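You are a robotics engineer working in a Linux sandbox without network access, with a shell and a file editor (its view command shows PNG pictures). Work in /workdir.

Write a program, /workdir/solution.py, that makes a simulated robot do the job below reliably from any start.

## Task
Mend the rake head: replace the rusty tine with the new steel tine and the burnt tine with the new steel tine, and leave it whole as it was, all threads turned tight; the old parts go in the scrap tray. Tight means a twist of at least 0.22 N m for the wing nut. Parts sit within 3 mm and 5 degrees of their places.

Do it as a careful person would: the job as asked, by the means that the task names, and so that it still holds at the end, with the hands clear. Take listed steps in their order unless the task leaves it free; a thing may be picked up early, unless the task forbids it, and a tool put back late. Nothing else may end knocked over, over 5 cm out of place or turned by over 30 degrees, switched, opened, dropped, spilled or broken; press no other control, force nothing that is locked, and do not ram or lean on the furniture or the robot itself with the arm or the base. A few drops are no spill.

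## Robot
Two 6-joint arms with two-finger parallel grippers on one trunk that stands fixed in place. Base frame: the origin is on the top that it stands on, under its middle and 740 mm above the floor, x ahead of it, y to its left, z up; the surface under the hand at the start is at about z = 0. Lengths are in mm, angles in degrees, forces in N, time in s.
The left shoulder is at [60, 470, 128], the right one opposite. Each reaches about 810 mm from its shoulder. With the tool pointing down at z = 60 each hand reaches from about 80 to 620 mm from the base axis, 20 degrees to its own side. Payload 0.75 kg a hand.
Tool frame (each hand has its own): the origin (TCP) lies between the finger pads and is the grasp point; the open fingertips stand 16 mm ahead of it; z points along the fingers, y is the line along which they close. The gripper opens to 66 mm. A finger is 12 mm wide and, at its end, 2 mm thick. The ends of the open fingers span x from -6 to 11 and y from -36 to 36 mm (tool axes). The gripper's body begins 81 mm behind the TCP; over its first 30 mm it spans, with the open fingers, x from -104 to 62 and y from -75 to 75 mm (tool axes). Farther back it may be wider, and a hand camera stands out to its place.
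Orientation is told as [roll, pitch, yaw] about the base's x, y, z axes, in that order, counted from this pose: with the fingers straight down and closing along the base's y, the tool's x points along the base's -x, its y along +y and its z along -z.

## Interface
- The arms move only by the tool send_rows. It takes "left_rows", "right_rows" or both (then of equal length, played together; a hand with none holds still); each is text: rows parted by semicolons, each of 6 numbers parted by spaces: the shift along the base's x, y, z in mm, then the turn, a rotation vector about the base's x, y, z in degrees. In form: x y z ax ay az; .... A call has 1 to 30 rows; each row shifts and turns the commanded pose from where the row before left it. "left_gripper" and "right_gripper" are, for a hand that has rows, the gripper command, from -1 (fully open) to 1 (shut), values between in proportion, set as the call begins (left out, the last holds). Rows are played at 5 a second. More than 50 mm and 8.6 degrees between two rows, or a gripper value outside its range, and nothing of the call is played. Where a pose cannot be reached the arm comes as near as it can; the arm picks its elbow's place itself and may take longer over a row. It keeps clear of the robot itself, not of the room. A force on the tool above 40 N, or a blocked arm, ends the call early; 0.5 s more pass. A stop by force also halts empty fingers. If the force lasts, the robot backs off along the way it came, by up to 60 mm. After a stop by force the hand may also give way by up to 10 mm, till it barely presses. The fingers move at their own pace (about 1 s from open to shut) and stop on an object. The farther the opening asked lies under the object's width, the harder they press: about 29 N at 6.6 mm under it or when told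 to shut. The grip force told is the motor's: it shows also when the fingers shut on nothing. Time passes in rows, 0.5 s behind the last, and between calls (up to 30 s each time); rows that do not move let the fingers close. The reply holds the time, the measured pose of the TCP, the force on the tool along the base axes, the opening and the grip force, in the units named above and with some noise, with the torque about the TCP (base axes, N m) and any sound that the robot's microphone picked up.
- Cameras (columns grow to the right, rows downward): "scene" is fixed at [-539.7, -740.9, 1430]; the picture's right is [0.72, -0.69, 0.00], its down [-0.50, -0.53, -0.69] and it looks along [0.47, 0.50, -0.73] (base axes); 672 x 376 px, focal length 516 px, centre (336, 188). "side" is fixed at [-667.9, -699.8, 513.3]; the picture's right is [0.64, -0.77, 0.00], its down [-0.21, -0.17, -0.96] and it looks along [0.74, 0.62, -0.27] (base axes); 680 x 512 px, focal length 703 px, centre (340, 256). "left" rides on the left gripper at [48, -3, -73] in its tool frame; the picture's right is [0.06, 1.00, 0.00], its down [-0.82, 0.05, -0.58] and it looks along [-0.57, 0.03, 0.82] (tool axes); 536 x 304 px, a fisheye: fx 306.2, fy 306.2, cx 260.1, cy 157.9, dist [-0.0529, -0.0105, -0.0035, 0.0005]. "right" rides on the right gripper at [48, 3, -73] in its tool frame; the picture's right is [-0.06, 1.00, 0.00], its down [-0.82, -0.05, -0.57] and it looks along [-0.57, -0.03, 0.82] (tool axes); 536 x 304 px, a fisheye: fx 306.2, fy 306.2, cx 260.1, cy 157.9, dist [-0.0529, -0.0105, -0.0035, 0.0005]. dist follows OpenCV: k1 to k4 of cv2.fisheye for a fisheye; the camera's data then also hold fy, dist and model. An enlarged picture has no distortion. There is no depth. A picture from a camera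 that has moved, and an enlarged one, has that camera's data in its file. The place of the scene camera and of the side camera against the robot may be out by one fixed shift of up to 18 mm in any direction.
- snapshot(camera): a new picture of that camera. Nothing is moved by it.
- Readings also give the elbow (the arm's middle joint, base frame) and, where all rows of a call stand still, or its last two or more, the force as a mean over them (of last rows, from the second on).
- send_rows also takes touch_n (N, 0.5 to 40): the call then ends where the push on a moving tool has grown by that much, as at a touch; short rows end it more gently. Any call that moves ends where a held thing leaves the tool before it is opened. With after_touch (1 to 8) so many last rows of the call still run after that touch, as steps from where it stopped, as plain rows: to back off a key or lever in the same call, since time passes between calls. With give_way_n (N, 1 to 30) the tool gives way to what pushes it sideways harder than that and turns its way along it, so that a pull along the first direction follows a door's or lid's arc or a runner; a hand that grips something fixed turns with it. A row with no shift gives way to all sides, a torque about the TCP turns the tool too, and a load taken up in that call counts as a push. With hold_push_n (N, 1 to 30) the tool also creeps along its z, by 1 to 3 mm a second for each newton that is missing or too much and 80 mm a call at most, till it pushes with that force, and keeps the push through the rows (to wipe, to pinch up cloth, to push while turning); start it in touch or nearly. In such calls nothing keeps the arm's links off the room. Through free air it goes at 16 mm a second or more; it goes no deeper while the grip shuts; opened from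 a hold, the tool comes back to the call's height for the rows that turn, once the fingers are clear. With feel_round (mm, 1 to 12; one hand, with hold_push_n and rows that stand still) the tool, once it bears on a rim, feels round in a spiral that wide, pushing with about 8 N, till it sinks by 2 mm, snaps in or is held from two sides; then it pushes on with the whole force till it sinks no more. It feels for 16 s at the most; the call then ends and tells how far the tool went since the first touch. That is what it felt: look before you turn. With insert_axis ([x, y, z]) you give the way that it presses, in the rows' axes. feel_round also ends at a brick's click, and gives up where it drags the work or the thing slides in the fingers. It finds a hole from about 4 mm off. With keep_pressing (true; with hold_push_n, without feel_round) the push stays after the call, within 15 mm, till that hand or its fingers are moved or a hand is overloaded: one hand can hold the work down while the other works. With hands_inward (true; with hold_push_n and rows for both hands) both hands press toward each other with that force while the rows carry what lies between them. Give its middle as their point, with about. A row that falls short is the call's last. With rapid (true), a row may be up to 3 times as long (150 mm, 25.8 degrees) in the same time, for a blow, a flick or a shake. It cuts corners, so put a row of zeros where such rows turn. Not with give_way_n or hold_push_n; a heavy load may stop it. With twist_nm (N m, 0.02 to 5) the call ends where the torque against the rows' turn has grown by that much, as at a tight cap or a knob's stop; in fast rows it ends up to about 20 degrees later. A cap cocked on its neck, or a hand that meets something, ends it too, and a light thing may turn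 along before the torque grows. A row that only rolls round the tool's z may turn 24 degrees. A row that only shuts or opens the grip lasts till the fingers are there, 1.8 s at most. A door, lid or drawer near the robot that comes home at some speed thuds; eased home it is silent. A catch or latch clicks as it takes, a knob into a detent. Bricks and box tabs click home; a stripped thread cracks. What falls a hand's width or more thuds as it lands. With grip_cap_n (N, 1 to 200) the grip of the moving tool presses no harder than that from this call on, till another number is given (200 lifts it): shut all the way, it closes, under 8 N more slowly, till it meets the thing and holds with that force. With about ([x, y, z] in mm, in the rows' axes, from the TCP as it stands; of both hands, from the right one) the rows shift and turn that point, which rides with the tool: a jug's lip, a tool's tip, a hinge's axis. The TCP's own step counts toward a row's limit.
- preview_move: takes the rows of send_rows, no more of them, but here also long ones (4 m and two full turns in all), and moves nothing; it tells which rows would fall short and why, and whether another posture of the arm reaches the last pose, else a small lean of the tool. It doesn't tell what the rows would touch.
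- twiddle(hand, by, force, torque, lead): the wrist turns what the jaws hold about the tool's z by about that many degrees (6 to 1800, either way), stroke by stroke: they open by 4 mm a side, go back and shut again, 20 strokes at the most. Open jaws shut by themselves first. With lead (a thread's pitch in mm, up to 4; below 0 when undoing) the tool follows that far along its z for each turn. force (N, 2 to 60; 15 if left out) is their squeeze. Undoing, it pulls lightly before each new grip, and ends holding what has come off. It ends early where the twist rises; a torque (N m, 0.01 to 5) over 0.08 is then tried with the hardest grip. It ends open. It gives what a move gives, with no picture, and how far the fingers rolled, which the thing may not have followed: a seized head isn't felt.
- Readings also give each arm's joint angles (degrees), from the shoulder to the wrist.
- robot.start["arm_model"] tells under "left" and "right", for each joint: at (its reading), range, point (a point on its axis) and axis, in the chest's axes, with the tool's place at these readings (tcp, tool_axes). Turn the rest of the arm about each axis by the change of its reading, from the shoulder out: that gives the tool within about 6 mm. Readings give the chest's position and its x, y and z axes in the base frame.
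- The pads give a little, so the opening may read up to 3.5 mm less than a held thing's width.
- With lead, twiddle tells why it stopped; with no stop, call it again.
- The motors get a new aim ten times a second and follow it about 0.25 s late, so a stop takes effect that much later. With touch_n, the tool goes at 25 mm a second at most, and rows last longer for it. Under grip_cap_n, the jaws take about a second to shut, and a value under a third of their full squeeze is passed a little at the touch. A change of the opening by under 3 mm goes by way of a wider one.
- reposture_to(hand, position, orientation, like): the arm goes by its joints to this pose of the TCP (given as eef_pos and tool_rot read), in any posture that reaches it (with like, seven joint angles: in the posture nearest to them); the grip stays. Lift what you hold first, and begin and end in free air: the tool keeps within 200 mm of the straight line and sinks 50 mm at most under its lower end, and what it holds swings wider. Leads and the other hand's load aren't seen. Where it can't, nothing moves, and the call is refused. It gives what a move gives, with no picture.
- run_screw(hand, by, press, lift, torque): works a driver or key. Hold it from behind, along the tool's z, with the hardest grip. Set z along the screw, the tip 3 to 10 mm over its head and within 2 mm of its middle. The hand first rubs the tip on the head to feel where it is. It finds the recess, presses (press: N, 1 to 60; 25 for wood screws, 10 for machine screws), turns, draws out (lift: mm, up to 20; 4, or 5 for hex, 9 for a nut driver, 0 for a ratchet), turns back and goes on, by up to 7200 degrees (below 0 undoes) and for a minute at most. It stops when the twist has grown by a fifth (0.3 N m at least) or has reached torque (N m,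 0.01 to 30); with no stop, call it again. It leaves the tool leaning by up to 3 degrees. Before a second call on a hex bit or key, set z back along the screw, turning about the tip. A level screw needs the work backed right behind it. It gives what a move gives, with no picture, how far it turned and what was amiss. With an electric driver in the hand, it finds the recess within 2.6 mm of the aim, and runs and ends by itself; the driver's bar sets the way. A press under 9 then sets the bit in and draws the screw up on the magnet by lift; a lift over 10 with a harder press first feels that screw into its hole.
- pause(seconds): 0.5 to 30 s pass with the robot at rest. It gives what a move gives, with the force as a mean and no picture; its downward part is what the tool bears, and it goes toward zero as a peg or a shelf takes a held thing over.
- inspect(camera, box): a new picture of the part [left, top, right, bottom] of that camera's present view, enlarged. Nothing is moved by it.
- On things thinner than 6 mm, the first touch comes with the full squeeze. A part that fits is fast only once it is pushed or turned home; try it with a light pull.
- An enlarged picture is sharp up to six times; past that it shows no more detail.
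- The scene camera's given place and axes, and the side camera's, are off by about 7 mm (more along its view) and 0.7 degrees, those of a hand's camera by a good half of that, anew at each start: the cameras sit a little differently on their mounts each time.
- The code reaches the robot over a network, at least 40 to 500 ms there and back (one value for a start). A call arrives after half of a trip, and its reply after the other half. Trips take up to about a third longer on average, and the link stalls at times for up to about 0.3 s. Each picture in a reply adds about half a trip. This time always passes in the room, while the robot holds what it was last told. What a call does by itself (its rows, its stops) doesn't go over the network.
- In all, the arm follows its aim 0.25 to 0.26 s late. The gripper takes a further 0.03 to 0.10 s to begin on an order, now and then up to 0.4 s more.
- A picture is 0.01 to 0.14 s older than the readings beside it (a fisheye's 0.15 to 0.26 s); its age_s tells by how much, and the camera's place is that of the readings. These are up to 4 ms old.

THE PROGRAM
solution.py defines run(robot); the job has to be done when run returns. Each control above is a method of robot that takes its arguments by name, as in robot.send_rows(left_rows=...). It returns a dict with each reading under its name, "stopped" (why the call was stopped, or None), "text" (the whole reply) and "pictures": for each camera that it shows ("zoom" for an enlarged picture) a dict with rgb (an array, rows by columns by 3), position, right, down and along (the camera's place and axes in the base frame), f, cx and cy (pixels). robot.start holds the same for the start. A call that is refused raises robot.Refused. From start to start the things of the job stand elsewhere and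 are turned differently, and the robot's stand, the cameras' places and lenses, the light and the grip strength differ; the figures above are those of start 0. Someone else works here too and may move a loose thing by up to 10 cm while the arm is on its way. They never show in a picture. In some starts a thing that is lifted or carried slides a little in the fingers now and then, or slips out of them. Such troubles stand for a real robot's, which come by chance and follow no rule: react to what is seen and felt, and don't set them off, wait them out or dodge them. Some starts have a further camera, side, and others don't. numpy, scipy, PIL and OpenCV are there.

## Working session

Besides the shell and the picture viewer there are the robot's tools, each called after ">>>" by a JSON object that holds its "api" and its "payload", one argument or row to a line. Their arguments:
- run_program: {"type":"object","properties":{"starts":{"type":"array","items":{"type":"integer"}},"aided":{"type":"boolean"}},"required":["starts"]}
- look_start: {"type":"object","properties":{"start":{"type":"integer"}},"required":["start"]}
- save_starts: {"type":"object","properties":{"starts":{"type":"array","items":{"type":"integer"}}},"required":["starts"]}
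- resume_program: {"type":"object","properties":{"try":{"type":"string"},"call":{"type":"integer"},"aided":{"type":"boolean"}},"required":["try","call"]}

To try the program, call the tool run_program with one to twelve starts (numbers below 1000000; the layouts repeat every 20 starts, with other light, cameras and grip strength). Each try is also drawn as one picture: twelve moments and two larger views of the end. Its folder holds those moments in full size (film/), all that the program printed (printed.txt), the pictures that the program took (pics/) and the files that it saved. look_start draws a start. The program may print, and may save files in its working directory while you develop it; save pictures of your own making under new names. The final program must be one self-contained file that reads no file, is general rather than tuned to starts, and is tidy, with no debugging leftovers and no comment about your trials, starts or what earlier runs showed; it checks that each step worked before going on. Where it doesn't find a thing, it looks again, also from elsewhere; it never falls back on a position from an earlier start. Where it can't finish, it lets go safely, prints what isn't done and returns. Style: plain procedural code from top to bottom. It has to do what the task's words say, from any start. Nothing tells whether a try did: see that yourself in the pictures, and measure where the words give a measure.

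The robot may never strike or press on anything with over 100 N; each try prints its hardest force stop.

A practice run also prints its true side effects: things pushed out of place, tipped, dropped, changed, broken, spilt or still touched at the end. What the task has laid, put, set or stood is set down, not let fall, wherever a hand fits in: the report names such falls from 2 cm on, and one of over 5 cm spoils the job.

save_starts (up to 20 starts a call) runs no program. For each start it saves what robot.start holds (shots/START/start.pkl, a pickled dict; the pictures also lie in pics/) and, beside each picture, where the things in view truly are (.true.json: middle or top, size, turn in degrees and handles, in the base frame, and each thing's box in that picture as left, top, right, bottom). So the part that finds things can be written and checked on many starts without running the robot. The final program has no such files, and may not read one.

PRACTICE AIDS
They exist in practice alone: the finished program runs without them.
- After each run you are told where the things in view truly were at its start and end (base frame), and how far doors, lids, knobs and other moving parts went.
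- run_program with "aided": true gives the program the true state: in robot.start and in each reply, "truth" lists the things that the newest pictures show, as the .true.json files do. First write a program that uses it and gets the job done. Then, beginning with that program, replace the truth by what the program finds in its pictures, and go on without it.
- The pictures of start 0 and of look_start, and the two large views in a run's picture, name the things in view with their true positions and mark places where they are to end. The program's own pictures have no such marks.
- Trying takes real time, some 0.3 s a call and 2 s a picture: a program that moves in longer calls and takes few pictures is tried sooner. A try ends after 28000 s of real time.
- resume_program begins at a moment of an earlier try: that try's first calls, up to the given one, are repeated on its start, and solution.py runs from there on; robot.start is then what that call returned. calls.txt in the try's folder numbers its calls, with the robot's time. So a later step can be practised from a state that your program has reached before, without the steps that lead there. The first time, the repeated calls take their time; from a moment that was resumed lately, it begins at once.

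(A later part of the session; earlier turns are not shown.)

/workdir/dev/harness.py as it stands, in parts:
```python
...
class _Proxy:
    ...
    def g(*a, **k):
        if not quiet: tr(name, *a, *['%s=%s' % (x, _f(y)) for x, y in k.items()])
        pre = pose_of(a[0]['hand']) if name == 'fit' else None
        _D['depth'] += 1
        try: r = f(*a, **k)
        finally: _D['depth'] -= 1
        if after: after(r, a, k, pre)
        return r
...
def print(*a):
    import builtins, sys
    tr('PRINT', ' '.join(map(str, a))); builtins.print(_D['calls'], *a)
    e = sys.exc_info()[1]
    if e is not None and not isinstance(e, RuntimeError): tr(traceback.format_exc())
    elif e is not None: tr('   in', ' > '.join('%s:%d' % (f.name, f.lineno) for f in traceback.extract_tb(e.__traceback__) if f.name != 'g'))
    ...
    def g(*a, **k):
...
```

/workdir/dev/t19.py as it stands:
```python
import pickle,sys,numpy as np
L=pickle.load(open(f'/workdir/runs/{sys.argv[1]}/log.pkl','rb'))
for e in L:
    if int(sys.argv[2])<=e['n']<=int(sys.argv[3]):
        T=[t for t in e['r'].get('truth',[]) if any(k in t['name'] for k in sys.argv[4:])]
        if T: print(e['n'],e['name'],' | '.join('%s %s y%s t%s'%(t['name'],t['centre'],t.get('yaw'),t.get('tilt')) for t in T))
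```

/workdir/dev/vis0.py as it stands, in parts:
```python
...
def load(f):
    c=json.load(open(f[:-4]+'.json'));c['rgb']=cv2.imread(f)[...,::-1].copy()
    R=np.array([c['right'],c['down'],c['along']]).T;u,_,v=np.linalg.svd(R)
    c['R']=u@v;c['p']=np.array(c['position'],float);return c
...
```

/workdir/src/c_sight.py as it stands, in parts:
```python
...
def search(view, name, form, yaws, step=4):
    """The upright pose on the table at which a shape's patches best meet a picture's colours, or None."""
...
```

View /workdir/pics/a.png

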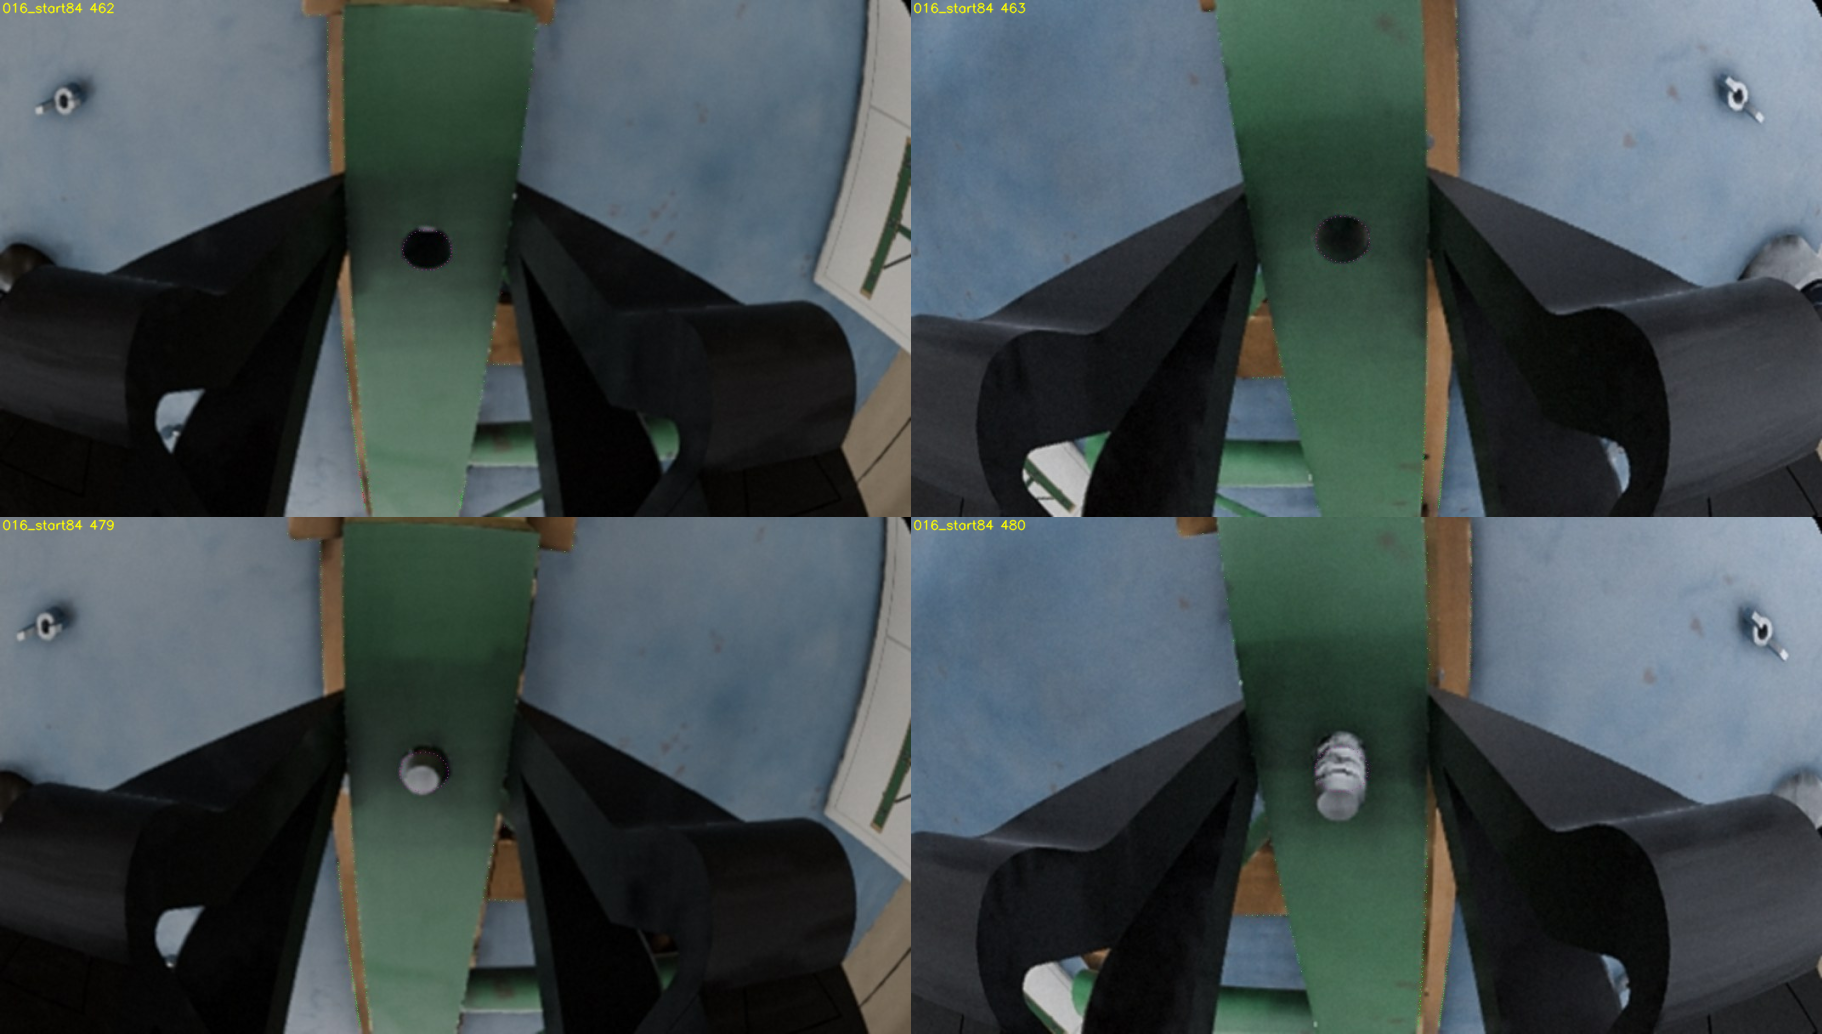

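```bash
cd /workdir/dev; cat > t20.py <<'EOF'
import pickle,sys,re,numpy as np
for run in sys.argv[1:]:
    L={e['n']:e for e in pickle.load(open(f'/workdir/runs/{run}/log.pkl','rb'))}
    T=open(f'/workdir/runs/{run}/trace.txt').read().split('put_strip_on',1)[1].split('==== step')[0].splitlines()
    tru=lambda n,k:[t['centre'] for t in L[n]['r'].get('truth',[]) if k in t['name']]
    for i,l in enumerate(T):
        if re.search(r'speed=[34]$',l) and 'off' in T[i+1]:
            n=int(T[i+1].split()[0]);g=lambda s:re.findall(r'[-\d.]+',s.split('off')[1])
            a,b=g(T[i+1]),g(T[i+2])
            print(run[-3:],n,l[-7:],'from',tru(n-1,'strip'),'to',tru(n,'strip'),'Lz',a[2],'Lrot',a[3:5],'LF',a[6:9],'Rz',b[2],b[3:5],'RF',b[6:9])
EOF
python3 t20.py 016_start84 016_start87 016_start106 | tr -d "'" | cut -c1-200; python3 t19.py 016_start84 432 436 "" | head -3 | cut -c1-900
```

```text
t84 445 speed=4 from [[187.0, 2.0, 7.0]] to [[187.0, 3.0, 47.0]] Lz -2.92 Lrot [-0.07, 0.1] LF [-0.1, -3.6, -4.9] Rz -2.05 [0.07, 0.11] RF [-0.1, 3., -5.]
t84 461 speed=3 from [[311.0, 1.0, 160.0]] to [[312.0, 1.0, 152.0]] Lz 8.56 Lrot [-0.69, -0.66] LF [1.3, -1.2, 15.] Rz 1.85 [-0.08, 0.06] RF [-1.2, -2.7, 4.4]
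t84 477 speed=3 from [[312.0, 1.0, 160.0]] to [[311.0, 1.0, 148.0]] Lz 2.32 Lrot [0.06, -0.35] LF [0.3, -0.1, 1.8] Rz 0.32 [0.07, 0.09] RF [1.8, -0.6, 2.8]
t84 478 speed=4 from [[311.0, 1.0, 148.0]] to [[311.0, 1.0, 132.0]] Lz 14.38 Lrot [-0.8, -0.8] LF [-2.3, 2.2, 22.5] Rz 5.86 [0.38, -0.51] RF [-0.5, -1.6, 11.4]
t84 494 speed=3 from [[313.0, 1.0, 161.0]] to [[314.0, 1.0, 155.0]] Lz 7.75 Lrot [-0.73, -0.49] LF [4., -4.7, 8.4] Rz 8.47 [0.42, -0.69] RF [-0.5, -0.5, 15.]
t84 510 speed=3 from [[313.0, 2.0, 160.0]] to [[313.0, 2.0, 155.0]] Lz 7.34 Lrot [-0.7, -0.85] LF [4., -4.3, 8.] Rz 10. [0.89, -0.98] RF [4.7, 3.6, 7.4]
t84 526 speed=3 from [[313.0, 2.0, 160.0]] to [[314.0, 2.0, 155.0]] Lz 8.16 Lrot [-0.76, -0.54] LF [4.3, -2.7, 8.4] Rz 8.78 [0.35, -0.65] RF [0.3, -3., 15.9]
t84 542 speed=3 from [[313.0, 1.0, 160.0]] to [[313.0, 2.0, 155.0]] Lz 8.78 Lrot [-0.67, -0.65] LF [4.3, -1.2, 8.6] Rz 9.56 [0.92, -0.8] RF [-1.5, -1.5, 17.5]
t84 563 speed=3 from [[313.0, 2.0, 160.0]] to [[314.0, 1.0, 155.0]] Lz 7.9 Lrot [-0.37, -0.64] LF [4.7, -1.2, 8.1] Rz 9. [1.08, -0.82] RF [5.1, 1.4, 7.8]
t84 579 speed=3 from [[312.0, 2.0, 160.0]] to [[314.0, 2.0, 155.0]] Lz 8.05 Lrot [-0.82, -0.66] LF [2.5, -1.5, 9.4] Rz 8.65 [0.7, -0.52] RF [4.9, 0.5, 6.4]
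t84 595 speed=3 from [[313.0, 1.0, 161.0]] to [[314.0, 1.0, 155.0]] Lz 8.16 Lrot [-0.43, -0.61] LF [0.7, 3.7, 12.7] Rz 8.32 [0.37, -0.61] RF [1.6, -4.2, 16.8]
t84 611 speed=3 from [[312.0, 3.0, 160.0]] to [[312.0, 2.0, 153.0]] Lz 2.79 Lrot [-0.52, 0.01] LF [0.5, 5.2, 4.3] Rz 9.51 [0.47, -0.06] RF [2.6, -1.7, 6.8]
t84 623 speed=3 from [[312.0, 2.0, 160.0]] to [[313.0, 3.0, 155.0]] Lz 7.78 Lrot [-0.61, -0.5] LF [0.7, 2.7, 14.1] Rz 9.04 [0.63, -0.35] RF [-0.7, -4.7, 18.4]
t84 639 speed=3 from [[313.0, 1.0, 161.0]] to [[311.0, 2.0, 152.0]] Lz 2.43 Lrot [-0.27, 0.07] LF [0.7, 5.9, 4.1] Rz 7.67 [0.43, 0.05] RF [1.2, -1., 7.5]
t84 654 speed=3 from [[312.0, 1.0, 161.0]] to [[314.0, 2.0, 155.0]] Lz 8.05 Lrot [-0.65, -0.7] LF [1.3, 3.3, 14.5] Rz 8.4 [0.52, -0.75] RF [0.3, -3.8, 16.9]
t84 670 speed=3 from [[312.0, 1.0, 159.0]] to [[314.0, 2.0, 155.0]] Lz 8.49 Lrot [-0.43, -0.51] LF [0.2, 3.1, 14.6] Rz 9.87 [0.41, -0.53] RF [-1., -5.7, 18.1]
t84 685 speed=3 from [[314.0, 2.0, 159.0]] to [[315.0, 3.0, 155.0]] Lz 8.98 Lrot [-0.51, -0.58] LF [3.8, 1.9, 8.5] Rz 10.53 [0.86, -0.77] RF [-0.2, -5.8, 18.6]
t84 701 speed=3 from [[312.0, 3.0, 159.0]] to [[314.0, 3.0, 155.0]] Lz 8.39 Lrot [-0.45, -0.65] LF [1.1, 4., 14.3] Rz 10.88 [0.75, -0.84] RF [-2.2, -6., 16.6]
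t84 717 speed=3 from [[312.0, 2.0, 160.0]] to [[315.0, 2.0, 155.0]] Lz 9.04 Lrot [-0.72, -0.88] LF [3.1, 2.2, 12.] Rz 10.11 [0.74, -0.69] RF [1.2, -4.8, 17.7]
t84 733 speed=3 from [[313.0, 1.0, 162.0]] to [[314.0, 1.0, 155.0]] Lz 8.06 Lrot [-0.46, -0.57] LF [0.7, 5.4, 15.1] Rz 9.41 [1.07, -0.82] RF [3.4, -1.6, 8.5]
t84 749 speed=3 from [[312.0, 1.0, 159.0]] to [[313.0, 1.0, 155.0]] Lz 8.46 Lrot [-0.66, -0.89] LF [1.3, 5.6, 13.] Rz 10.03 [0.56, -0.14] RF [-1.4, -8.1, 19.1]
t84 763 speed=3 from [[313.0, 2.0, 159.0]] to [[314.0, 2.0, 155.0]] Lz 8.57 Lrot [-0.59, -0.77] LF [0., 5.6, 13.4] Rz 9.51 [0.68, -0.41] RF [-0.9, -7.5, 16.7]
t84 779 speed=3 from [[314.0, 2.0, 159.0]] to [[315.0, 2.0, 155.0]] Lz 8.79 Lrot [-0.75, -0.25] LF [3.4, 3.2, 7.] Rz 9.66 [0.83, -0.68] RF [3.5, -1.7, 9.2]
t84 793 speed=3 from [[312.0, 2.0, 160.0]] to [[312.0, 1.0, 155.0]] Lz 7.31 Lrot [-0.56, -0.27] LF [0.8, 6.8, 11.2] Rz 10.06 [0.46, -0.17] RF [-1.4, -7.9, 16.7]
t84 809 speed=3 from [[313.0, 2.0, 160.0]] to [[314.0, 2.0, 155.0]] Lz 8.47 Lrot [-0.17, -0.69] LF [1.5, 5.6, 14.] Rz 9.94 [0.63, -0.3] RF [0., -8.6, 18.2]
t84 825 speed=3 from [[313.0, 1.0, 159.0]] to [[314.0, 1.0, 155.0]] Lz 8.69 Lrot [-0.62, -0.57] LF [3.7, 2.9, 7.4] Rz 10.74 [0.89, -0.92] RF [2.2, -3.9, 9.1]
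t84 840 speed=3 from [[313.0, 2.0, 158.0]] to [[314.0, 2.0, 155.0]] Lz 8.86 Lrot [-0.77, -0.72] LF [4.7, 3.6, 7.9] Rz 10.69 [0.66, -0.48] RF [-1.5, -8.3, 17.]
t84 856 speed=3 from [[312.0, 3.0, 158.0]] to [[314.0, 2.0, 155.0]] Lz 8.79 Lrot [-0.6, -0.59] LF [1.3, 6.3, 15.3] Rz 10.64 [0.68, -0.73] RF [0.9, -4.5, 10.1]
t84 872 speed=3 from [[314.0, 3.0, 159.0]] to [[315.0, 3.0, 155.0]] Lz 9.04 Lrot [-0.85, -0.53] LF [0.6, 8.2, 17.2] Rz 10.43 [0.72, -0.98] RF [0.3, -6.3, 10.9]
t84 888 speed=3 from [[311.0, 2.0, 158.0]] to [[311.0, 1.0, 149.0]] Lz 3.18 Lrot [-0.57, -0.3] LF [1.6, 8.1, 3.2] Rz 4.5 [0.53, 0.15] RF [0.4, -8.7, 2.4]
t84 889 speed=4 from [[311.0, 1.0, 149.0]] to [[312.0, 1.0, 137.0]] Lz 16.98 Lrot [-1.46, -1.14] LF [-4.5, 15.4, 24.] Rz 16.6 [0.8, -0.5] RF [-5.5, -14., 27.9]
t84 905 speed=3 from [[311.0, 1.0, 159.0]] to [[312.0, 1.0, 148.0]] Lz 2.09 Lrot [-0.03, -0.4] LF [0.7, 7.9, 2.1] Rz 3.79 [0.57, -0.12] RF [1.2, -10., 5.]
t84 906 speed=4 from [[312.0, 1.0, 148.0]] to [[312.0, 1.0, 132.0]] Lz 15.47 Lrot [-1.33, -0.55] LF [-2.5, 12.8, 23.2] Rz 7.16 [0.81, -0.62] RF [-0.5, -9.3, 16.1]
t84 922 speed=3 from [[313.0, 1.0, 159.0]] to [[314.0, 1.0, 155.0]] Lz 8.47 Lrot [-0.57, -0.82] LF [6.3, 3.7, 6.4] Rz 11.19 [0.7, -0.68] RF [-1.7, -11.3, 19.2]
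t87 368 speed=4 from [[188.0, 1.0, 7.0]] to [[187.0, 0.0, 47.0]] Lz -1.78 Lrot [0.18, 0.07] LF [-1.6, -1.2, -5.] Rz -3.06 [-0.52, 0.29] RF [0.4, 0.5, -5.5]
t87 384 speed=3 from [[310.0, 150.0, 163.0]] to [[310.0, 151.0, 155.0]] Lz 5.97 Lrot [0.01, -0.34] LF [2.7, -2.4, 8.5] Rz 8.56 [0.64, -0.66] RF [6.8, 12.6, 7.]
t87 400 speed=3 from [[310.0, 151.0, 163.0]] to [[311.0, 153.0, 155.0]] Lz 5.04 Lrot [0.05, -0.14] LF [-0.2, 0.9, 15.5] Rz 9.06 [0.97, -0.59] RF [4.6, 11.7, 9.3]
t87 416 speed=3 from [[311.0, 149.0, 161.0]] to [[313.0, 151.0, 155.0]] Lz 6.07 Lrot [0.31, -0.61] LF [-1.3, 0.9, 14.9] Rz 9.62 [1.29, -0.55] RF [6.8, 10.5, 6.9]
t87 432 speed=3 from [[309.0, 151.0, 162.0]] to [[310.0, 152.0, 155.0]] Lz 5.34 Lrot [-0.56, -0.4] LF [0.7, 3.5, 14.1] Rz 9.82 [1.24, -0.56] RF [3.5, 6.9, 6.5]
t87 448 speed=3 from [[310.0, 151.0, 163.0]] to [[312.0, 152.0, 155.0]] Lz 5.62 Lrot [0.05, -0.23] LF [0.6, 2.7, 12.] Rz 8.95 [0.92, -0.56] RF [6.2, 10.6, 8.4]
t87 464 speed=3 from [[310.0, 150.0, 162.0]] to [[310.0, 149.0, 149.0]] Lz 0.94 Lrot [0.11, -0.52] LF [-0.8, 0.4, 2.9] Rz 2.61 [0.43, 0.32] RF [8.1, 11.3, 4.1]
t87 465 speed=4 from [[310.0, 149.0, 149.0]] to [[311.0, 149.0, 132.0]] Lz 11.67 Lrot [-0.69, -1.19] LF [-5., 4.8, 29.6] Rz 7.24 [0.39, -0.03] RF [-3.8, -8.6, 6.2]
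t87 481 speed=3 from [[310.0, 150.0, 160.0]] to [[312.0, 149.0, 155.0]] Lz 5.69 Lrot [-0.48, -0.71] LF [1.6, 2.8, 11.5] Rz 10.8 [0.87, -0.61] RF [6.8, 9.1, 8.1]
t87 497 speed=3 from [[310.0, 152.0, 163.0]] to [[311.0, 151.0, 155.0]] Lz 5.64 Lrot [0.16, -0.24] LF [0., 2.3, 10.3] Rz 10.49 [0.97, -0.87] RF [6.1, 10., 7.4]
t87 513 speed=3 from [[311.0, 150.0, 160.0]] to [[313.0, 150.0, 155.0]] Lz 5.48 Lrot [-0.06, -0.6] LF [-0.2, 3.8, 16.] Rz 10.84 [0.95, -0.22] RF [6.1, 7.8, 9.8]
t87 529 speed=3 from [[311.0, 150.0, 161.0]] to [[312.0, 151.0, 155.0]] Lz 5.79 Lrot [-0.3, -0.56] LF [0.2, 2.5, 13.9] Rz 11.61 [1.42, -1.17] RF [6.4, 8.8, 8.4]
t87 545 speed=3 from [[312.0, 152.0, 159.0]] to [[312.0, 152.0, 155.0]] Lz 6.12 Lrot [-0.1, -0.56] LF [-0.3, 5.2, 14.7] Rz 13.05 [1.16, -0.67] RF [5.1, 4.9, 8.7]
t87 560 speed=3 from [[311.0, 150.0, 162.0]] to [[312.0, 150.0, 155.0]] Lz 6.08 Lrot [-0.52, -0.3] LF [0.9, 5.8, 15.6] Rz 11.34 [0.78, -0.76] RF [5.3, 7.4, 9.2]
t87 576 speed=3 from [[310.0, 150.0, 162.0]] to [[312.0, 152.0, 155.0]] Lz 5.71 Lrot [-0.6, -0.58] LF [3.9, 2.1, 8.7] Rz 10.57 [1.24, -1.05] RF [8.3, 10.5, 4.3]
t87 592 speed=3 from [[312.0, 151.0, 161.0]] to [[312.0, 152.0, 155.0]] Lz 6. Lrot [-0.11, -0.38] LF [3.6, 4., 6.6] Rz 11.33 [1.03, -0.94] RF [3.6, 3., 15.4]
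t87 608 speed=3 from [[313.0, 151.0, 160.0]] to [[314.0, 150.0, 155.0]] Lz 6.81 Lrot [0.08, -0.82] LF [-0.8, 5., 13.3] Rz 10.81 [0.98, -0.71] RF [0., -5.4, 1.2]
t87 624 speed=3 from [[310.0, 150.0, 161.0]] to [[311.0, 150.0, 148.0]] Lz -1.86 Lrot [0.07, 0.4] LF [0.5, 4.8, 4.] Rz 4.07 [0.41, -0.5] RF [6.2, 7.8, 2.9]
t87 625 speed=4 from [[311.0, 150.0, 148.0]] to [[311.0, 149.0, 127.0]] Lz 3.49 Lrot [0.06, 0.24] LF [-0.7, 5.7, 12.5] Rz 7.72 [0.29, -0.23] RF [3.9, 2.8, 12.6]
106 351 speed=4 from [[133.0, 4.0, 7.0]] to [[133.0, 5.0, 49.0]] Lz -1.29 Lrot [0.16, 0.05] LF [0.1, -0.5, -5.] Rz -0.02 [-0.01, 0.09] RF [0.2, 1., -5.9]
106 367 speed=3 from [[260.0, 50.0, 160.0]] to [[260.0, 50.0, 148.0]] Lz -0.6 Lrot [0.32, 0.26] LF [4.7, -7.7, 0.9] Rz 0.98 [0.53, -0.05] RF [-0.3, -0.4, 3.3]
106 368 speed=4 from [[260.0, 50.0, 148.0]] to [[260.0, 51.0, 127.0]] Lz 3.41 Lrot [0.19, 0.1] LF [0.2, -1.6, 12.4] Rz 5.7 [0.6, -0.23] RF [1.3, 2.6, 14.2]
432 snapshot steel tine [310.0, 180.0, 72.0] y-90.0 t0 | steel tine [310.0, 140.0, 72.0] y-90.0 t0 | steel tine [310.0, 100.0, 72.0] y-90.0 t0 | steel tine [311.0, 60.0, 72.0] y-90.0 t0 | steel tine [311.0, 20.0, 72.0] y-90.0 t0 | steel tine [310.0, -19.0, 72.0] y-90.0 t0 | steel tine [310.0, -60.0, 72.0] y-91.0 t0 | steel tine [310.0, -100.0, 72.0] y-92.0 t0 | steel tine [310.0, -140.0, 72.0] y-91.0 t0 | steel tine [310.0, -180.0, 72.0] y-91.0 t0 | keeper strip [186.0, 2.0, 7.0] y-90.0 t0 | wing nut [101.0, 155.0, 11.0] y179.0 t0 | wing nut [101.0, -149.0, 11.0] y149.0 t0 | wing nut [129.0, -251.0, 11.0] y149.0 t0 | rusty tine [339.0, -372.0, 9.0] y-38.0 t88 | burnt tine [296.0, -372.0, 9.0] y-135.0 t88
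433 send_rows steel tine [310.0, 180.0, 72.0] y-90.0 t0 | steel tine [310.0, 140.0, 72.0] y-90.0 t0 | steel tine [310.0, 100.0, 72.0] y-90.0 t0 | steel tine [311.0, 60.0, 72.0] y-90.0 t0 | steel tine [311.0, 20.0, 72.0] y-90.0 t0 | steel tine [310.0, -19.0, 72.0] y-90.0 t0 | steel tine [310.0, -60.0, 72.0] y-91.0 t0 | steel tine [310.0, -100.0, 72.0] y-92.0 t0 | steel tine [310.0, -140.0, 72.0] y-91.0 t0 | steel tine [310.0, -180.0, 72.0] y-91.0 t0 | keeper strip [186.0, 2.0, 7.0] y-90.0 t0 | wing nut [101.0, 155.0, 11.0] y179.0 t0 | wing nut [101.0, -149.0, 11.0] y149.0 t0 | wing nut [129.0, -251.0, 11.0] y149.0 t0 | rusty tine [339.0, -372.0, 9.0] y-38.0 t88 | burnt tine [296.0, -372.0, 9.0] y-135.0 t88
434 snapshot steel tine [310.0, 180.0, 72.0] y-90.0 t0 | steel tine [310.0, 140.0, 72.0] y-90.0 t0 | steel tine [310.0, 100.0, 72.0] y-90.0 t0 | steel tine [311.0, 60.0, 72.0] y-90.0 t0 | steel tine [311.0, 20.0, 72.0] y-90.0 t0 | steel tine [310.0, -19.0, 72.0] y-90.0 t0 | steel tine [310.0, -60.0, 72.0] y-91.0 t0 | steel tine [310.0, -100.0, 72.0] y-92.0 t0 | steel tine [310.0, -140.0, 72.0] y-91.0 t0 | steel tine [310.0, -180.0, 72.0] y-91.0 t0 | keeper strip [186.0, 2.0, 7.0] y-90.0 t0 | wing nut [101.0, 155.0, 11.0] y179.0 t0 | wing nut [101.0, -149.0, 11.0] y149.0 t0 | wing nut [129.0, -251.0, 11.0] y149.0 t0 | rusty tine [339.0, -372.0, 9.0] y-38.0 t88 | burnt tine [296.0, -372.0, 9.0] y-135.0 t88
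```

```bash
cd /workdir/runs; awk '$1>=545 && $1<=551' 016_start84/trace.txt | cut -c1-190; echo; awk '$1>=465 && $1<=469' 016_start87/trace.txt | cut -c1-190; echo; awk '$1>=304 && $1<=313' 016_start87/trace.txt | cut -c1-190; echo;  awk '$1>=304 && $1<=326' 016_start84/trace.txt | cut -c1-190
```

```text
 545   = off [-3.06  1.07 -3.08  0.34  0.68  0.11] F[-4.8  8.2 -3.5] Tz-0.02 w29.6
 545   = off [-1.2   0.12 -5.87 -0.15  0.81 -0.16] F[-5.4 -6.7 -3.1] Tz-0.15 w29.6
 545  PRINT trouble: the keeper strip does not go over the studs
 545     in attempt:1996 > put_strip_on:1664 > require:965
 545  regain_footing
 545  move l<270.9 162.7 179.9 y-89.6 t0.0> r<273.2 -160.1 180.5 y90.4 t0.0> speed=16
 546   = off [ 1.93 -1.04  1.18 -0.26  0.11 -0.06] F[ 5.4 -5.5  2.2] Tz-0.01 w29.6
 546   = off [ 3.42 -0.05  0.4   0.14  0.09 -0.06] F[5.8 5.8 0.8] Tz0.08 w29.6
 547  fit view547 True [ 0.46 -0.18  0.42 -0.11 -0.08  0.19] rake 0.95 left end 1.00
 547  spot view547 STRIP_HOLE FOUND 0.81 of 1 <274.0 160.0 176.9 y-179.3 t0.1> shift [-0.19  0.47  0.  ] [0. 0. 0.]
 547  spot view547 STUD FOUND 0.62 of 1 <315.7 160.4 147.3 y0.4 t0.0> shift [-0.37 -0.01 -0.  ] [0. 0. 0.]
 548  fit view548 True [ 0.36 -0.01  0.25  0.01 -0.1   0.08] rake 1.00 right end 0.98
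 548  spot view548 STRIP_HOLE FOUND 0.80 of 1 <276.9 -159.9 176.0 y0.9 t0.3> shift [-0.02 -0.01  0.  ] [0. 0. 0.]
 548  spot view548 STUD FOUND 0.57 of 1 <317.9 -159.4 147.3 y0.4 t0.0> shift [-0.25  0.23 -0.  ] [0. 0. 0.]
 548  move l<316.0 162.5 178.2 y-89.6 t0.0> r<318.0 -159.0 178.6 y90.4 t0.0> speed=16
 549   = off [-0.36  1.01 -1.97  0.29  0.05  0.05] F[-4.7  8.1 -2.8] Tz0.25 w29.6
 549   = off [-0.73  0.33 -1.15 -0.44 -0.1  -0.34] F[-6.3 -7.  -2.5] Tz-0.11 w29.6
 550  fit view550 False [0. 0. 0. 0. 0. 0.] stand 0.23 left end 0.41
 550  PRINT trouble: the keeper strip does not show in the jaws
 550     in attempt:1996 > put_strip_on:1653 > see_held_strip:1575 > require:965
 550  regain_footing
 550  move l<271.0 163.0 180.2 y-89.6 t0.0> r<273.0 -160.1 180.6 y90.4 t0.0> speed=16
 551   = off [ 1.75 -0.27 -0.62 -0.15  0.18  0.14] F[ 7.  -5.1  1.3] Tz-0.02 w29.6
 551   = off [3.19 1.37 1.96 0.07 0.04 0.14] F[5.1 5.1 0.9] Tz0.18 w29.6

 465   = off [ 0.72 -1.08 11.67 -0.69 -1.19 -0.07] F[-5.   4.8 29.6] Tz0.13 w29.5
 465   = off [ 0.73 -0.99  7.24  0.39 -0.03 -0.16] F[-3.8 -8.6  6.2] Tz0.06 w29.5
 466  fit view466 True [-0.5   0.39  0.35  0.13 -0.04 -0.35] stand 0.98 rake 1.00 left end 0.98
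 466  spot view466 STRIP_HOLE FOUND 0.61 of 1 <310.4 309.3 144.0 y179.6 t2.6> shift [ 0.96 -0.42 -0.  ] [0. 0. 0.]
 467  fit view467 False [0. 0. 0. 0. 0. 0.] stand 1.00 right end 1.00 rake 1.00
 467  PRINT trouble: the keeper strip does not show in the jaws
 467     in attempt:1996 > put_strip_on:1659 > see_held_strip:1575 > require:965
 467  regain_footing
 467  move l<266.1 312.5 182.9 y-90.2 t0.0> r<265.7 -11.1 183.3 y89.8 t0.0> speed=16
 468    STOP stopped in row 5 (left hand): the force on the tool passed its limit at 40 N (the readings are from after the 
 468   = off [29.39 -1.96 -9.39 -1.22 -3.78  0.49] F[-3.7  1.9 -0.7] Tz-0.14 w29.5
 468   = off [ 41.44  -5.64 -13.93   0.78  -2.82  -1.74] F[-2.9 -6.9 -0.7] Tz0.11 w29.9
 468  PRINT trouble: the keeper strip was stopped on its way
 468     in attempt:1996 > put_strip_on:1647 > carry_strip:1609 > require:965
 468  regain_footing
 468  move l<266.1 314.1 182.9 y-90.2 t0.0> r<265.7 -12.7 183.3 y89.8 t0.0> speed=16
 469   = off [ 4.86 -1.46  4.23 -0.91 -1.22 -0.59] F[ 3.4 -0.8  0. ] Tz-0.38 w29.5
 469   = off [ 3.81 -1.46  5.47  1.06 -0.07 -1.28] F[ 1.9  0.7 -4.4] Tz0.00 w29.5

 305    = off [ 0.23 -0.08  1.68 -0.24 -0.43  0.03] F[-0.7 -1.6  9.6] Tz0.18 w28.8
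 307   grip 0 <309.9 51.2 129.4 y89.8 t18.3> F[2.2 5.7 5.9] Tz-0.05 w11.5
 307   move r<309.9 51.2 228.4 y89.8 t18.3> speed=7
 308    = off [  0.5   -1.11 -12.84  -1.67   0.33  -0.34] F[ -8.  -16.3  -7.3] Tz0.05 w11.5
 308  PRINT trouble: a tine does not come out
 308     in attempt:1996 > scrap_tine:1904 > fetch_tine:1871 > draw_tine:1779 > require:965
 308  regain_footing
 310   grip 44.40 <261.0 341.0 292.4 y0.5 t0.7> F[ 1.9 -0.1  3.1] Tz-0.08 w44.3
 310  see_tray
 310   travel right <247.0 -216.0 290.0 y-0.0 t0.0>
 311    = off [ 1.46  3.05 -5.08 -0.75 -0.06 -0.04] F[4.5 6.4 3.6] Tz0.08 w11.5
 312   fit view312 True [ 1.64  0.36  1.5  -0.06  0.09 -0.86] stand 0.97 rake 0.93 strip 1.00
 312   search tray <308.0 -216.0 0.0 y-0.0 t0.0>
 313  fit view313 True [ 0.5   0.47  0.41 -0.06  0.13 -0.04] stand 0.97 rake 0.93 strip 1.00
 313   spot view313 TINE FOUND 0.65 of 6 <247.5 -212.5 276.8 y-0.9 t3.8> shift [-0.35  0.02 -3.51] [-0.88 -4.78 -0.  ]
 313    held [ 3.13  0.02 10.07] [ 0.88  3.22 -0.06] pitch 3.2
 313  travel right <285.9 -259.4 165.9 y90.0 t0.0>

 304    spot view304 TINE FOUND 0.59 of 6 <304.5 -19.2 211.4 y-89.7 t0.8> shift [ 0.82  0.12 -1.  ] [-0.17 -4.39 -0.  ]
 304     held [-1.59  0.24  7.46] [ 0.58 11.6  -0.12] pitch 11.6
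 304   spot view304 BEAM_HOLE FOUND 0.71 of 1 <315.9 -19.1 107.5 y0.3 t0.0> shift [-0.03 -0.36  0.  ] [0. 0. 0.]
 304   settle l<315.7 -15.8 216.5 y-89.8 t11.6> [ 17.92  -0.76 102.47] 0.60
 310    = off [ 0.07 -0.25 -0.1   0.4   0.25  0.04] F[-3.3  4.3 -3.2] Tz0.02 w11.4
 310   move l<315.7 -15.8 194.5 y-89.8 t11.6> speed=3
 311    = off [ 1.36 -1.79 -6.37  0.47  0.29  0.42] F[  7.4 -15.6   5.1] Tz0.08 w11.4
 312    spot view312 TINE FOUND 0.63 of 6 <317.5 -17.9 182.2 y-89.4 t5.4> shift [-1.53 -0.01  1.3 ] [ 0.09 -2.25 -0.  ]
 312     held [0.05 0.25 5.91] [ 0.49  5.75 -0.1 ] pitch 5.8
 312   move l<317.2 -16.8 213.0 y-89.4 t11.2> speed=6
 313    = off [-0.56  0.06  0.78 -0.14 -0.18 -0.35] F[-6.4 13.7 -7.1] Tz-0.06 w11.4
 313   move l<304.7 -18.4 222.4 y-89.8 t5.8> free=True
 313  PRINT trouble: a hand cannot reach its goal
 313     in attempt:1996 > fit_tine:1953 > insert_tine:1924 > move:971 > require:965
 313  regain_footing
 315   grip 44.40 <260.0 -338.6 295.9 y-0.1 t1.1> F[1.8 1.3 1.6] Tz0.03 w44.4
 315  insert_tine left first new tine -20
 315   travel left <199.9 100.4 156.4 y0.3 t5.8>
 316    = off [ 0.7  -2.43 -2.27  0.09 -0.04  0.28] F[ 2.7 -8.2  0.3] Tz-0.06 w11.2
 316   move l<289.9 100.8 156.4 y0.3 t5.8> l<291.4 100.8 156.2 y0.3 t14.0> l<253.4 100.7 156.2 y0.3 t14.0> speed=7
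 317    = off [ 0.43  0.26 -0.71 -0.15 -0.03  0.29] F[ 4.3 -7.4  0.1] Tz-0.11 w11.4
 317   move l<253.8 100.9 205.5 y0.5 t14.0> speed=12
 318    = off [-0.76  0.31 -3.46  0.87  0.05 -0.09] F[ 0.2  0.6 -4.4] Tz0.04 w11.4
 319   fit view319 True [-1.17 -0.02  1.3   0.1  -0.28 -1.03] stand 0.94 rake 0.90 block 0.98
 319    spot view319 TINE FOUND 0.55 of 6 <252.8 101.3 194.9 y-0.5 t7.4> shift [-0.75 -0.23 -2.23] [ 0.63 -1.09 -0.  ]
 319     held [ 0.91 -0.01  8.04] [-0.14  6.91 -0.07] pitch 6.9
 319   travel left <261.0 -18.5 225.8 y-89.9 t6.9>
 320    = off [-1.54  1.08  2.17 -0.24  0.11  0.65] F[-4.6 11.8 -5.3] Tz0.10 w11.4
 321   fit view321 True [-1.16 -1.21 -0.18 -0.16 -0.02 -0.43] stand 0.71 rake 0.76 strip 0.63
 321    spot view321 TINE FOUND 0.50 of 6 <259.1 -15.3 221.5 y-89.4 t4.4> shift [-1.9   0.16  2.34] [1.49 3.16 0.  ]
 321     held [3.41 0.15 5.67] [-1.61  3.16 -0.09] pitch 3.2
 321   move l<305.3 -21.6 222.5 y-89.9 t3.5> free=True
 321  PRINT trouble: a hand cannot reach its goal
 321     in attempt:1996 > fit_tine:1953 > insert_tine:1924 > move:971 > require:965
 321  regain_footing
 323   grip 60.40 <258.8 -339.1 296.8 y-0.1 t1.0> F[-0.3 -0.1  0.7] Tz-0.01 w60.4
 323  insert_tine left first new tine -20
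 323   travel left <203.8 100.8 156.5 y0.2 t3.2>
 324    = off [ 0.87 -0.29  0.06  0.15 -0.1   0.52] F[ 3.3 -9.  -0.2] Tz-0.07 w11.4
 324   move l<293.8 101.2 156.5 y0.2 t3.2> l<294.7 101.2 156.9 y0.2 t14.0> l<256.7 101.0 156.9 y0.2 t14.0> speed=7
 325    = off [ 0.34 -0.14 -0.83  0.11  0.14 -0.09] F[ 4.4 -7.5  0. ] Tz-0.08 w11.4
 325   move l<257.1 100.9 206.1 y0.2 t13.9> speed=12
 326    = off [-1.52 -0.42 -1.43  0.33  0.34 -0.16] F[-0.6 -0.3 -4.8] Tz0.06 w11.4
```

```bash
cd /workdir/runs; awk '$1>=645 && $1<=715' 016_start87/trace.txt | grep -v "fit view" | cut -c1-150
```

```text
 647    = off [ 0.31 -0.08 -0.92  0.03  0.2  -0.28] F[-0.6 -1.8  1. ] Tz-0.02 w53.6
 649   grip 0 <109.7 -146.6 17.0 y59.5 t0.6> F[-0.2  1.2  1.2] Tz0.04 w36.4
 649   move r<109.7 -146.6 57.0 y59.5 t0.6> speed=12
 650    = off [-0.14 -3.19 -0.96 -0.55 -0.26  0.32] F[ 0.1 -0.3 -5.1] Tz0.04 w36.4
 651    spot view651 NUT FOUND 0.51 of 7 <110.1 -147.5 39.8 y59.6 t2.2> shift [0.79 0.63 1.54] [ 1.09 -0.77 -0.19]
 651     held [-0.77  0.6  16.43] [-2.17 -1.58  0.2 ] pitch -1.6
 651  slip_nut_over right [nut,-160] -160
 651   travel right <309.5 -11.2 189.3 y150.0 t0.0>
 652    = off [ 1.24 -2.39 -2.92 -0.32  2.49  0.74] F[-4.9 -5.9 -1.6] Tz-0.10 w36.4
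 653    spot view653 NUT FOUND 0.56 of 1 <308.2 -11.8 169.9 y150.3 t4.3> shift [ 0.45  0.   -0.54] [-0.26  0.24 -0.13]
 653     held [-1.23  0.63 16.96] [-1.91 -1.34  0.33] pitch -1.3
 653   spot view653 STUD FOUND 0.66 of 1 <309.0 -11.5 147.4 y-0.4 t0.0> shift [-0.15  0.25  0.  ] [0. 0. 0.]
 653   settle r<309.9 -12.0 186.4 y151.0 t2.3> [-1.23  0.63 16.96] 1.20
 659    = off [-2.06  1.02  0.89  0.13  1.29  0.46] F[ 4.2  7.6 -0.1] Tz-0.09 w36.4
 660    spot view660 NUT FOUND 0.57 of 1 <305.4 -8.2 171.0 y151.5 t0.8> shift [-0.07 -0.07  0.08] [-0.02  0.18  0.16]
 660     held [-1.16  0.56 16.89] [-1.89 -1.16  0.17] pitch -1.2
 660   spot view660 STUD FOUND 0.75 of 1 <309.0 -11.2 147.5 y-0.4 t0.0> shift [-0.17  0.33  0.  ] [0. 0. 0.]
 660   settle r<309.8 -11.9 169.4 y150.9 t2.2> [-1.16  0.56 16.89] 0.40
 664    = off [ 0.   -0.02  0.99  0.4   0.37  0.08] F[4.4 8.1 0.2] Tz0.09 w36.4
 664   move r<309.8 -11.9 150.4 y150.9 t2.2> speed=3
 665    = off [ 1.07  0.13 12.69  0.99 -0.35  0.11] F[4.2 7.5 9.9] Tz0.04 w36.4
 666    spot view666 NUT FOUND 0.61 of 1 <309.1 -10.3 146.3 y150.3 t1.3> shift [-0.28 -0.09  0.25] [-0.37  0.47 -0.54]
 666     held [-0.88  0.46 16.65] [-1.53 -0.68  0.71] pitch -0.7
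 667   roll -30 <310.8 -12.4 157.0 y121.5 t3.2> F[6.3 9.8 7.7] Tz0.10 w36.0
 668    spot view668 NUT FOUND 0.61 of 1 <309.1 -10.8 140.7 y121.8 t0.3> shift [-0.46  0.34  1.01] [ 1.19  0.44 -0.23]
 668     held [-0.41  0.78 15.64] [-2.73 -0.24  0.92] pitch -0.3
 670   grip 54 <311.2 -10.6 156.9 y122.3 t4.0> F[ 2.3  4.5 -0.2] Tz-0.01 w54.0
 671  spot view671 NUT FOUND 0.64 of 1 <309.8 -11.1 141.1 y120.0 t0.0> shift [ 0.63 -0.58 -0.41] [ 0.   -0.   -1.62]
 671  settle r<309.7 -11.9 159.6 y120.0 t0.0> tolerance=0.70
 674   = off [ 0.18  0.01 -1.21  0.58 -0.54 -0.05] F[-0.9 -1.3  1.9] Tz-0.08 w54.0
 674  run_down right [nut,-160]
 675     STOP stopped in row 4 (right hand): the torque grew by the amount asked; the commanded pose is now the measured one
 675    roll -151.09 <309.5 -12.6 157.4 y118.5 t1.5> F[ -6.  -10.8  -7.7] Tz-0.12 w36.0
 675     nut height 8.07
 675  tighten right 0.10
 676   roll -3 <309.2 -13.7 156.9 y116.7 t0.8> F[-2.9 -6.6 -3.1] Tz0.11 w36.0
 677   roll -3 <309.2 -13.7 156.9 y113.5 t0.8> F[-2.7 -5.4 -3.9] Tz0.13 w36.0
 678   roll -3 <309.2 -13.5 156.9 y110.6 t0.8> F[-2.  -5.7 -3.8] Tz0.12 w36.0
 679   roll -3 <309.3 -13.5 157.0 y107.7 t0.9> F[-2.9 -5.6 -3.3] Tz0.13 w36.0
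 680   roll -3 <309.2 -13.7 156.8 y104.5 t0.9> F[-2.  -5.7 -3.5] Tz0.13 w36.0
 681   roll -3 <309.2 -13.7 156.7 y101.7 t0.8> F[-4.4 -6.1 -5.4] Tz0.13 w36.0
 682   roll -3 <309.2 -13.6 156.8 y98.8 t0.9> F[-1.5 -2.8 -2.1] Tz0.13 w36.0
 683   roll -3 <309.3 -13.5 156.8 y95.7 t1.0> F[-3.4 -7.7 -5.2] Tz0.11 w36.0
 684   roll -3 <309.4 -13.4 156.9 y92.6 t1.0> F[-2.8 -6.5 -5.2] Tz0.13 w36.0
 685   roll -3 <309.3 -13.9 156.6 y89.7 t1.0> F[-2.3 -4.7 -2.9] Tz0.13 w36.0
 686   roll -3 <309.3 -13.7 156.8 y86.5 t1.1> F[-3.9 -8.6 -5.5] Tz0.10 w36.0
 687   roll -3 <309.3 -13.9 156.7 y83.8 t1.0> F[-1.6 -3.8 -3.2] Tz0.11 w36.0
 688   roll -3 <309.5 -13.8 156.7 y80.7 t1.1> F[-2.1 -5.2 -2.8] Tz0.13 w36.0
 689   roll -3 <309.5 -13.6 156.8 y77.6 t1.2> F[-4.5 -7.5 -5.6] Tz0.11 w36.0
 690   roll -3 <309.3 -14.0 156.6 y74.8 t1.0> F[ -6.2 -10.4  -6.6] Tz0.12 w36.0
 691   roll -3 <309.3 -13.9 156.5 y71.8 t1.1> F[-3.3 -6.6 -4.5] Tz0.12 w36.0
 692   roll -3 <309.4 -13.8 156.5 y68.7 t1.1> F[-2.3 -4.8 -3.2] Tz0.14 w36.0
 693   roll -3 <309.3 -14.0 156.5 y65.9 t1.2> F[-4.2 -7.8 -6.9] Tz0.11 w36.0
 694   roll -3 <309.4 -14.0 156.5 y62.8 t1.2> F[-4.3 -6.  -4. ] Tz0.10 w36.0
 695   roll -3 <309.4 -13.6 156.8 y59.6 t1.3> F[-2.5 -6.2 -4.1] Tz0.09 w36.0
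 695  PRINT trouble: a wing nut does not come tight
 695     in attempt:1996 > put_nut_on:1509 > tighten:1487 > require:965
 695  regain_footing
 697   grip 61.70 <254.7 328.8 294.1 y-2.1 t1.3> F[ 1.7 -1.8  1.6] Tz0.04 w61.6
 699   grip 52.00 <305.5 -12.7 157.2 y59.8 t1.2> F[-1.4 -3.7 -4.4] Tz0.04 w51.8
 699   move r<305.5 -12.7 192.2 y59.8 t1.2> speed=7
 700    = off [ 1.53 -3.96  4.76 -0.63 -0.82  0.14] F[ -7.3 -14.6  -6.7] Tz-0.05 w51.8
 700  travel right <309.7 -11.9 204.6 y118.4 t0.0> right_gripper=-0.64
 701   = off [-0.89 -1.92  0.41 -0.24 -0.32  0.82] F[ -7.8 -13.8  -5.7] Tz-0.12 w54.0
 702  spot view702 NUT FOUND 0.59 of 5 <309.3 -12.2 141.2 y-121.0 t0.0> shift [-0.08  0.18 -0.48] [0.   0.   0.77]
 702  settle r<309.1 -12.2 187.4 y59.0 t0.0> tolerance=1.50
 708   = off [ 1.37 -0.07 -2.74 -0.6  -0.74 -0.04] F[-1.2 -2.8  0.5] Tz0.06 w54.0
 708  move r<309.1 -12.2 160.4 y59.0 t0.0> speed=7 free=True
 709   = off [-0.55  1.53  1.63  0.5  -0.11  0.07] F[ 7. 15.  3.] Tz-0.09 w54.0
 710  spot view710 NUT FOUND 0.59 of 1 <309.2 -12.1 141.0 y-120.6 t0.0> shift [-0.42 -0.13 -0.56] [ 0.   -0.    0.46]
 710  settle r<309.1 -12.5 159.5 y59.4 t0.0> tolerance=0.70
 714   = off [ 0.37  0.55 -0.09 -0.12 -0.08  0.1 ] F[-2.9 -4.7  0.5] Tz0.06 w54.0
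 714  run_down right [nut,-160]
 715    roll -90.58 <310.1 -13.7 158.0 y-31.1 t1.8> F[ -7.5 -14.5  -7.1] Tz0.10 w36.4
 715     nut height 7.70
```

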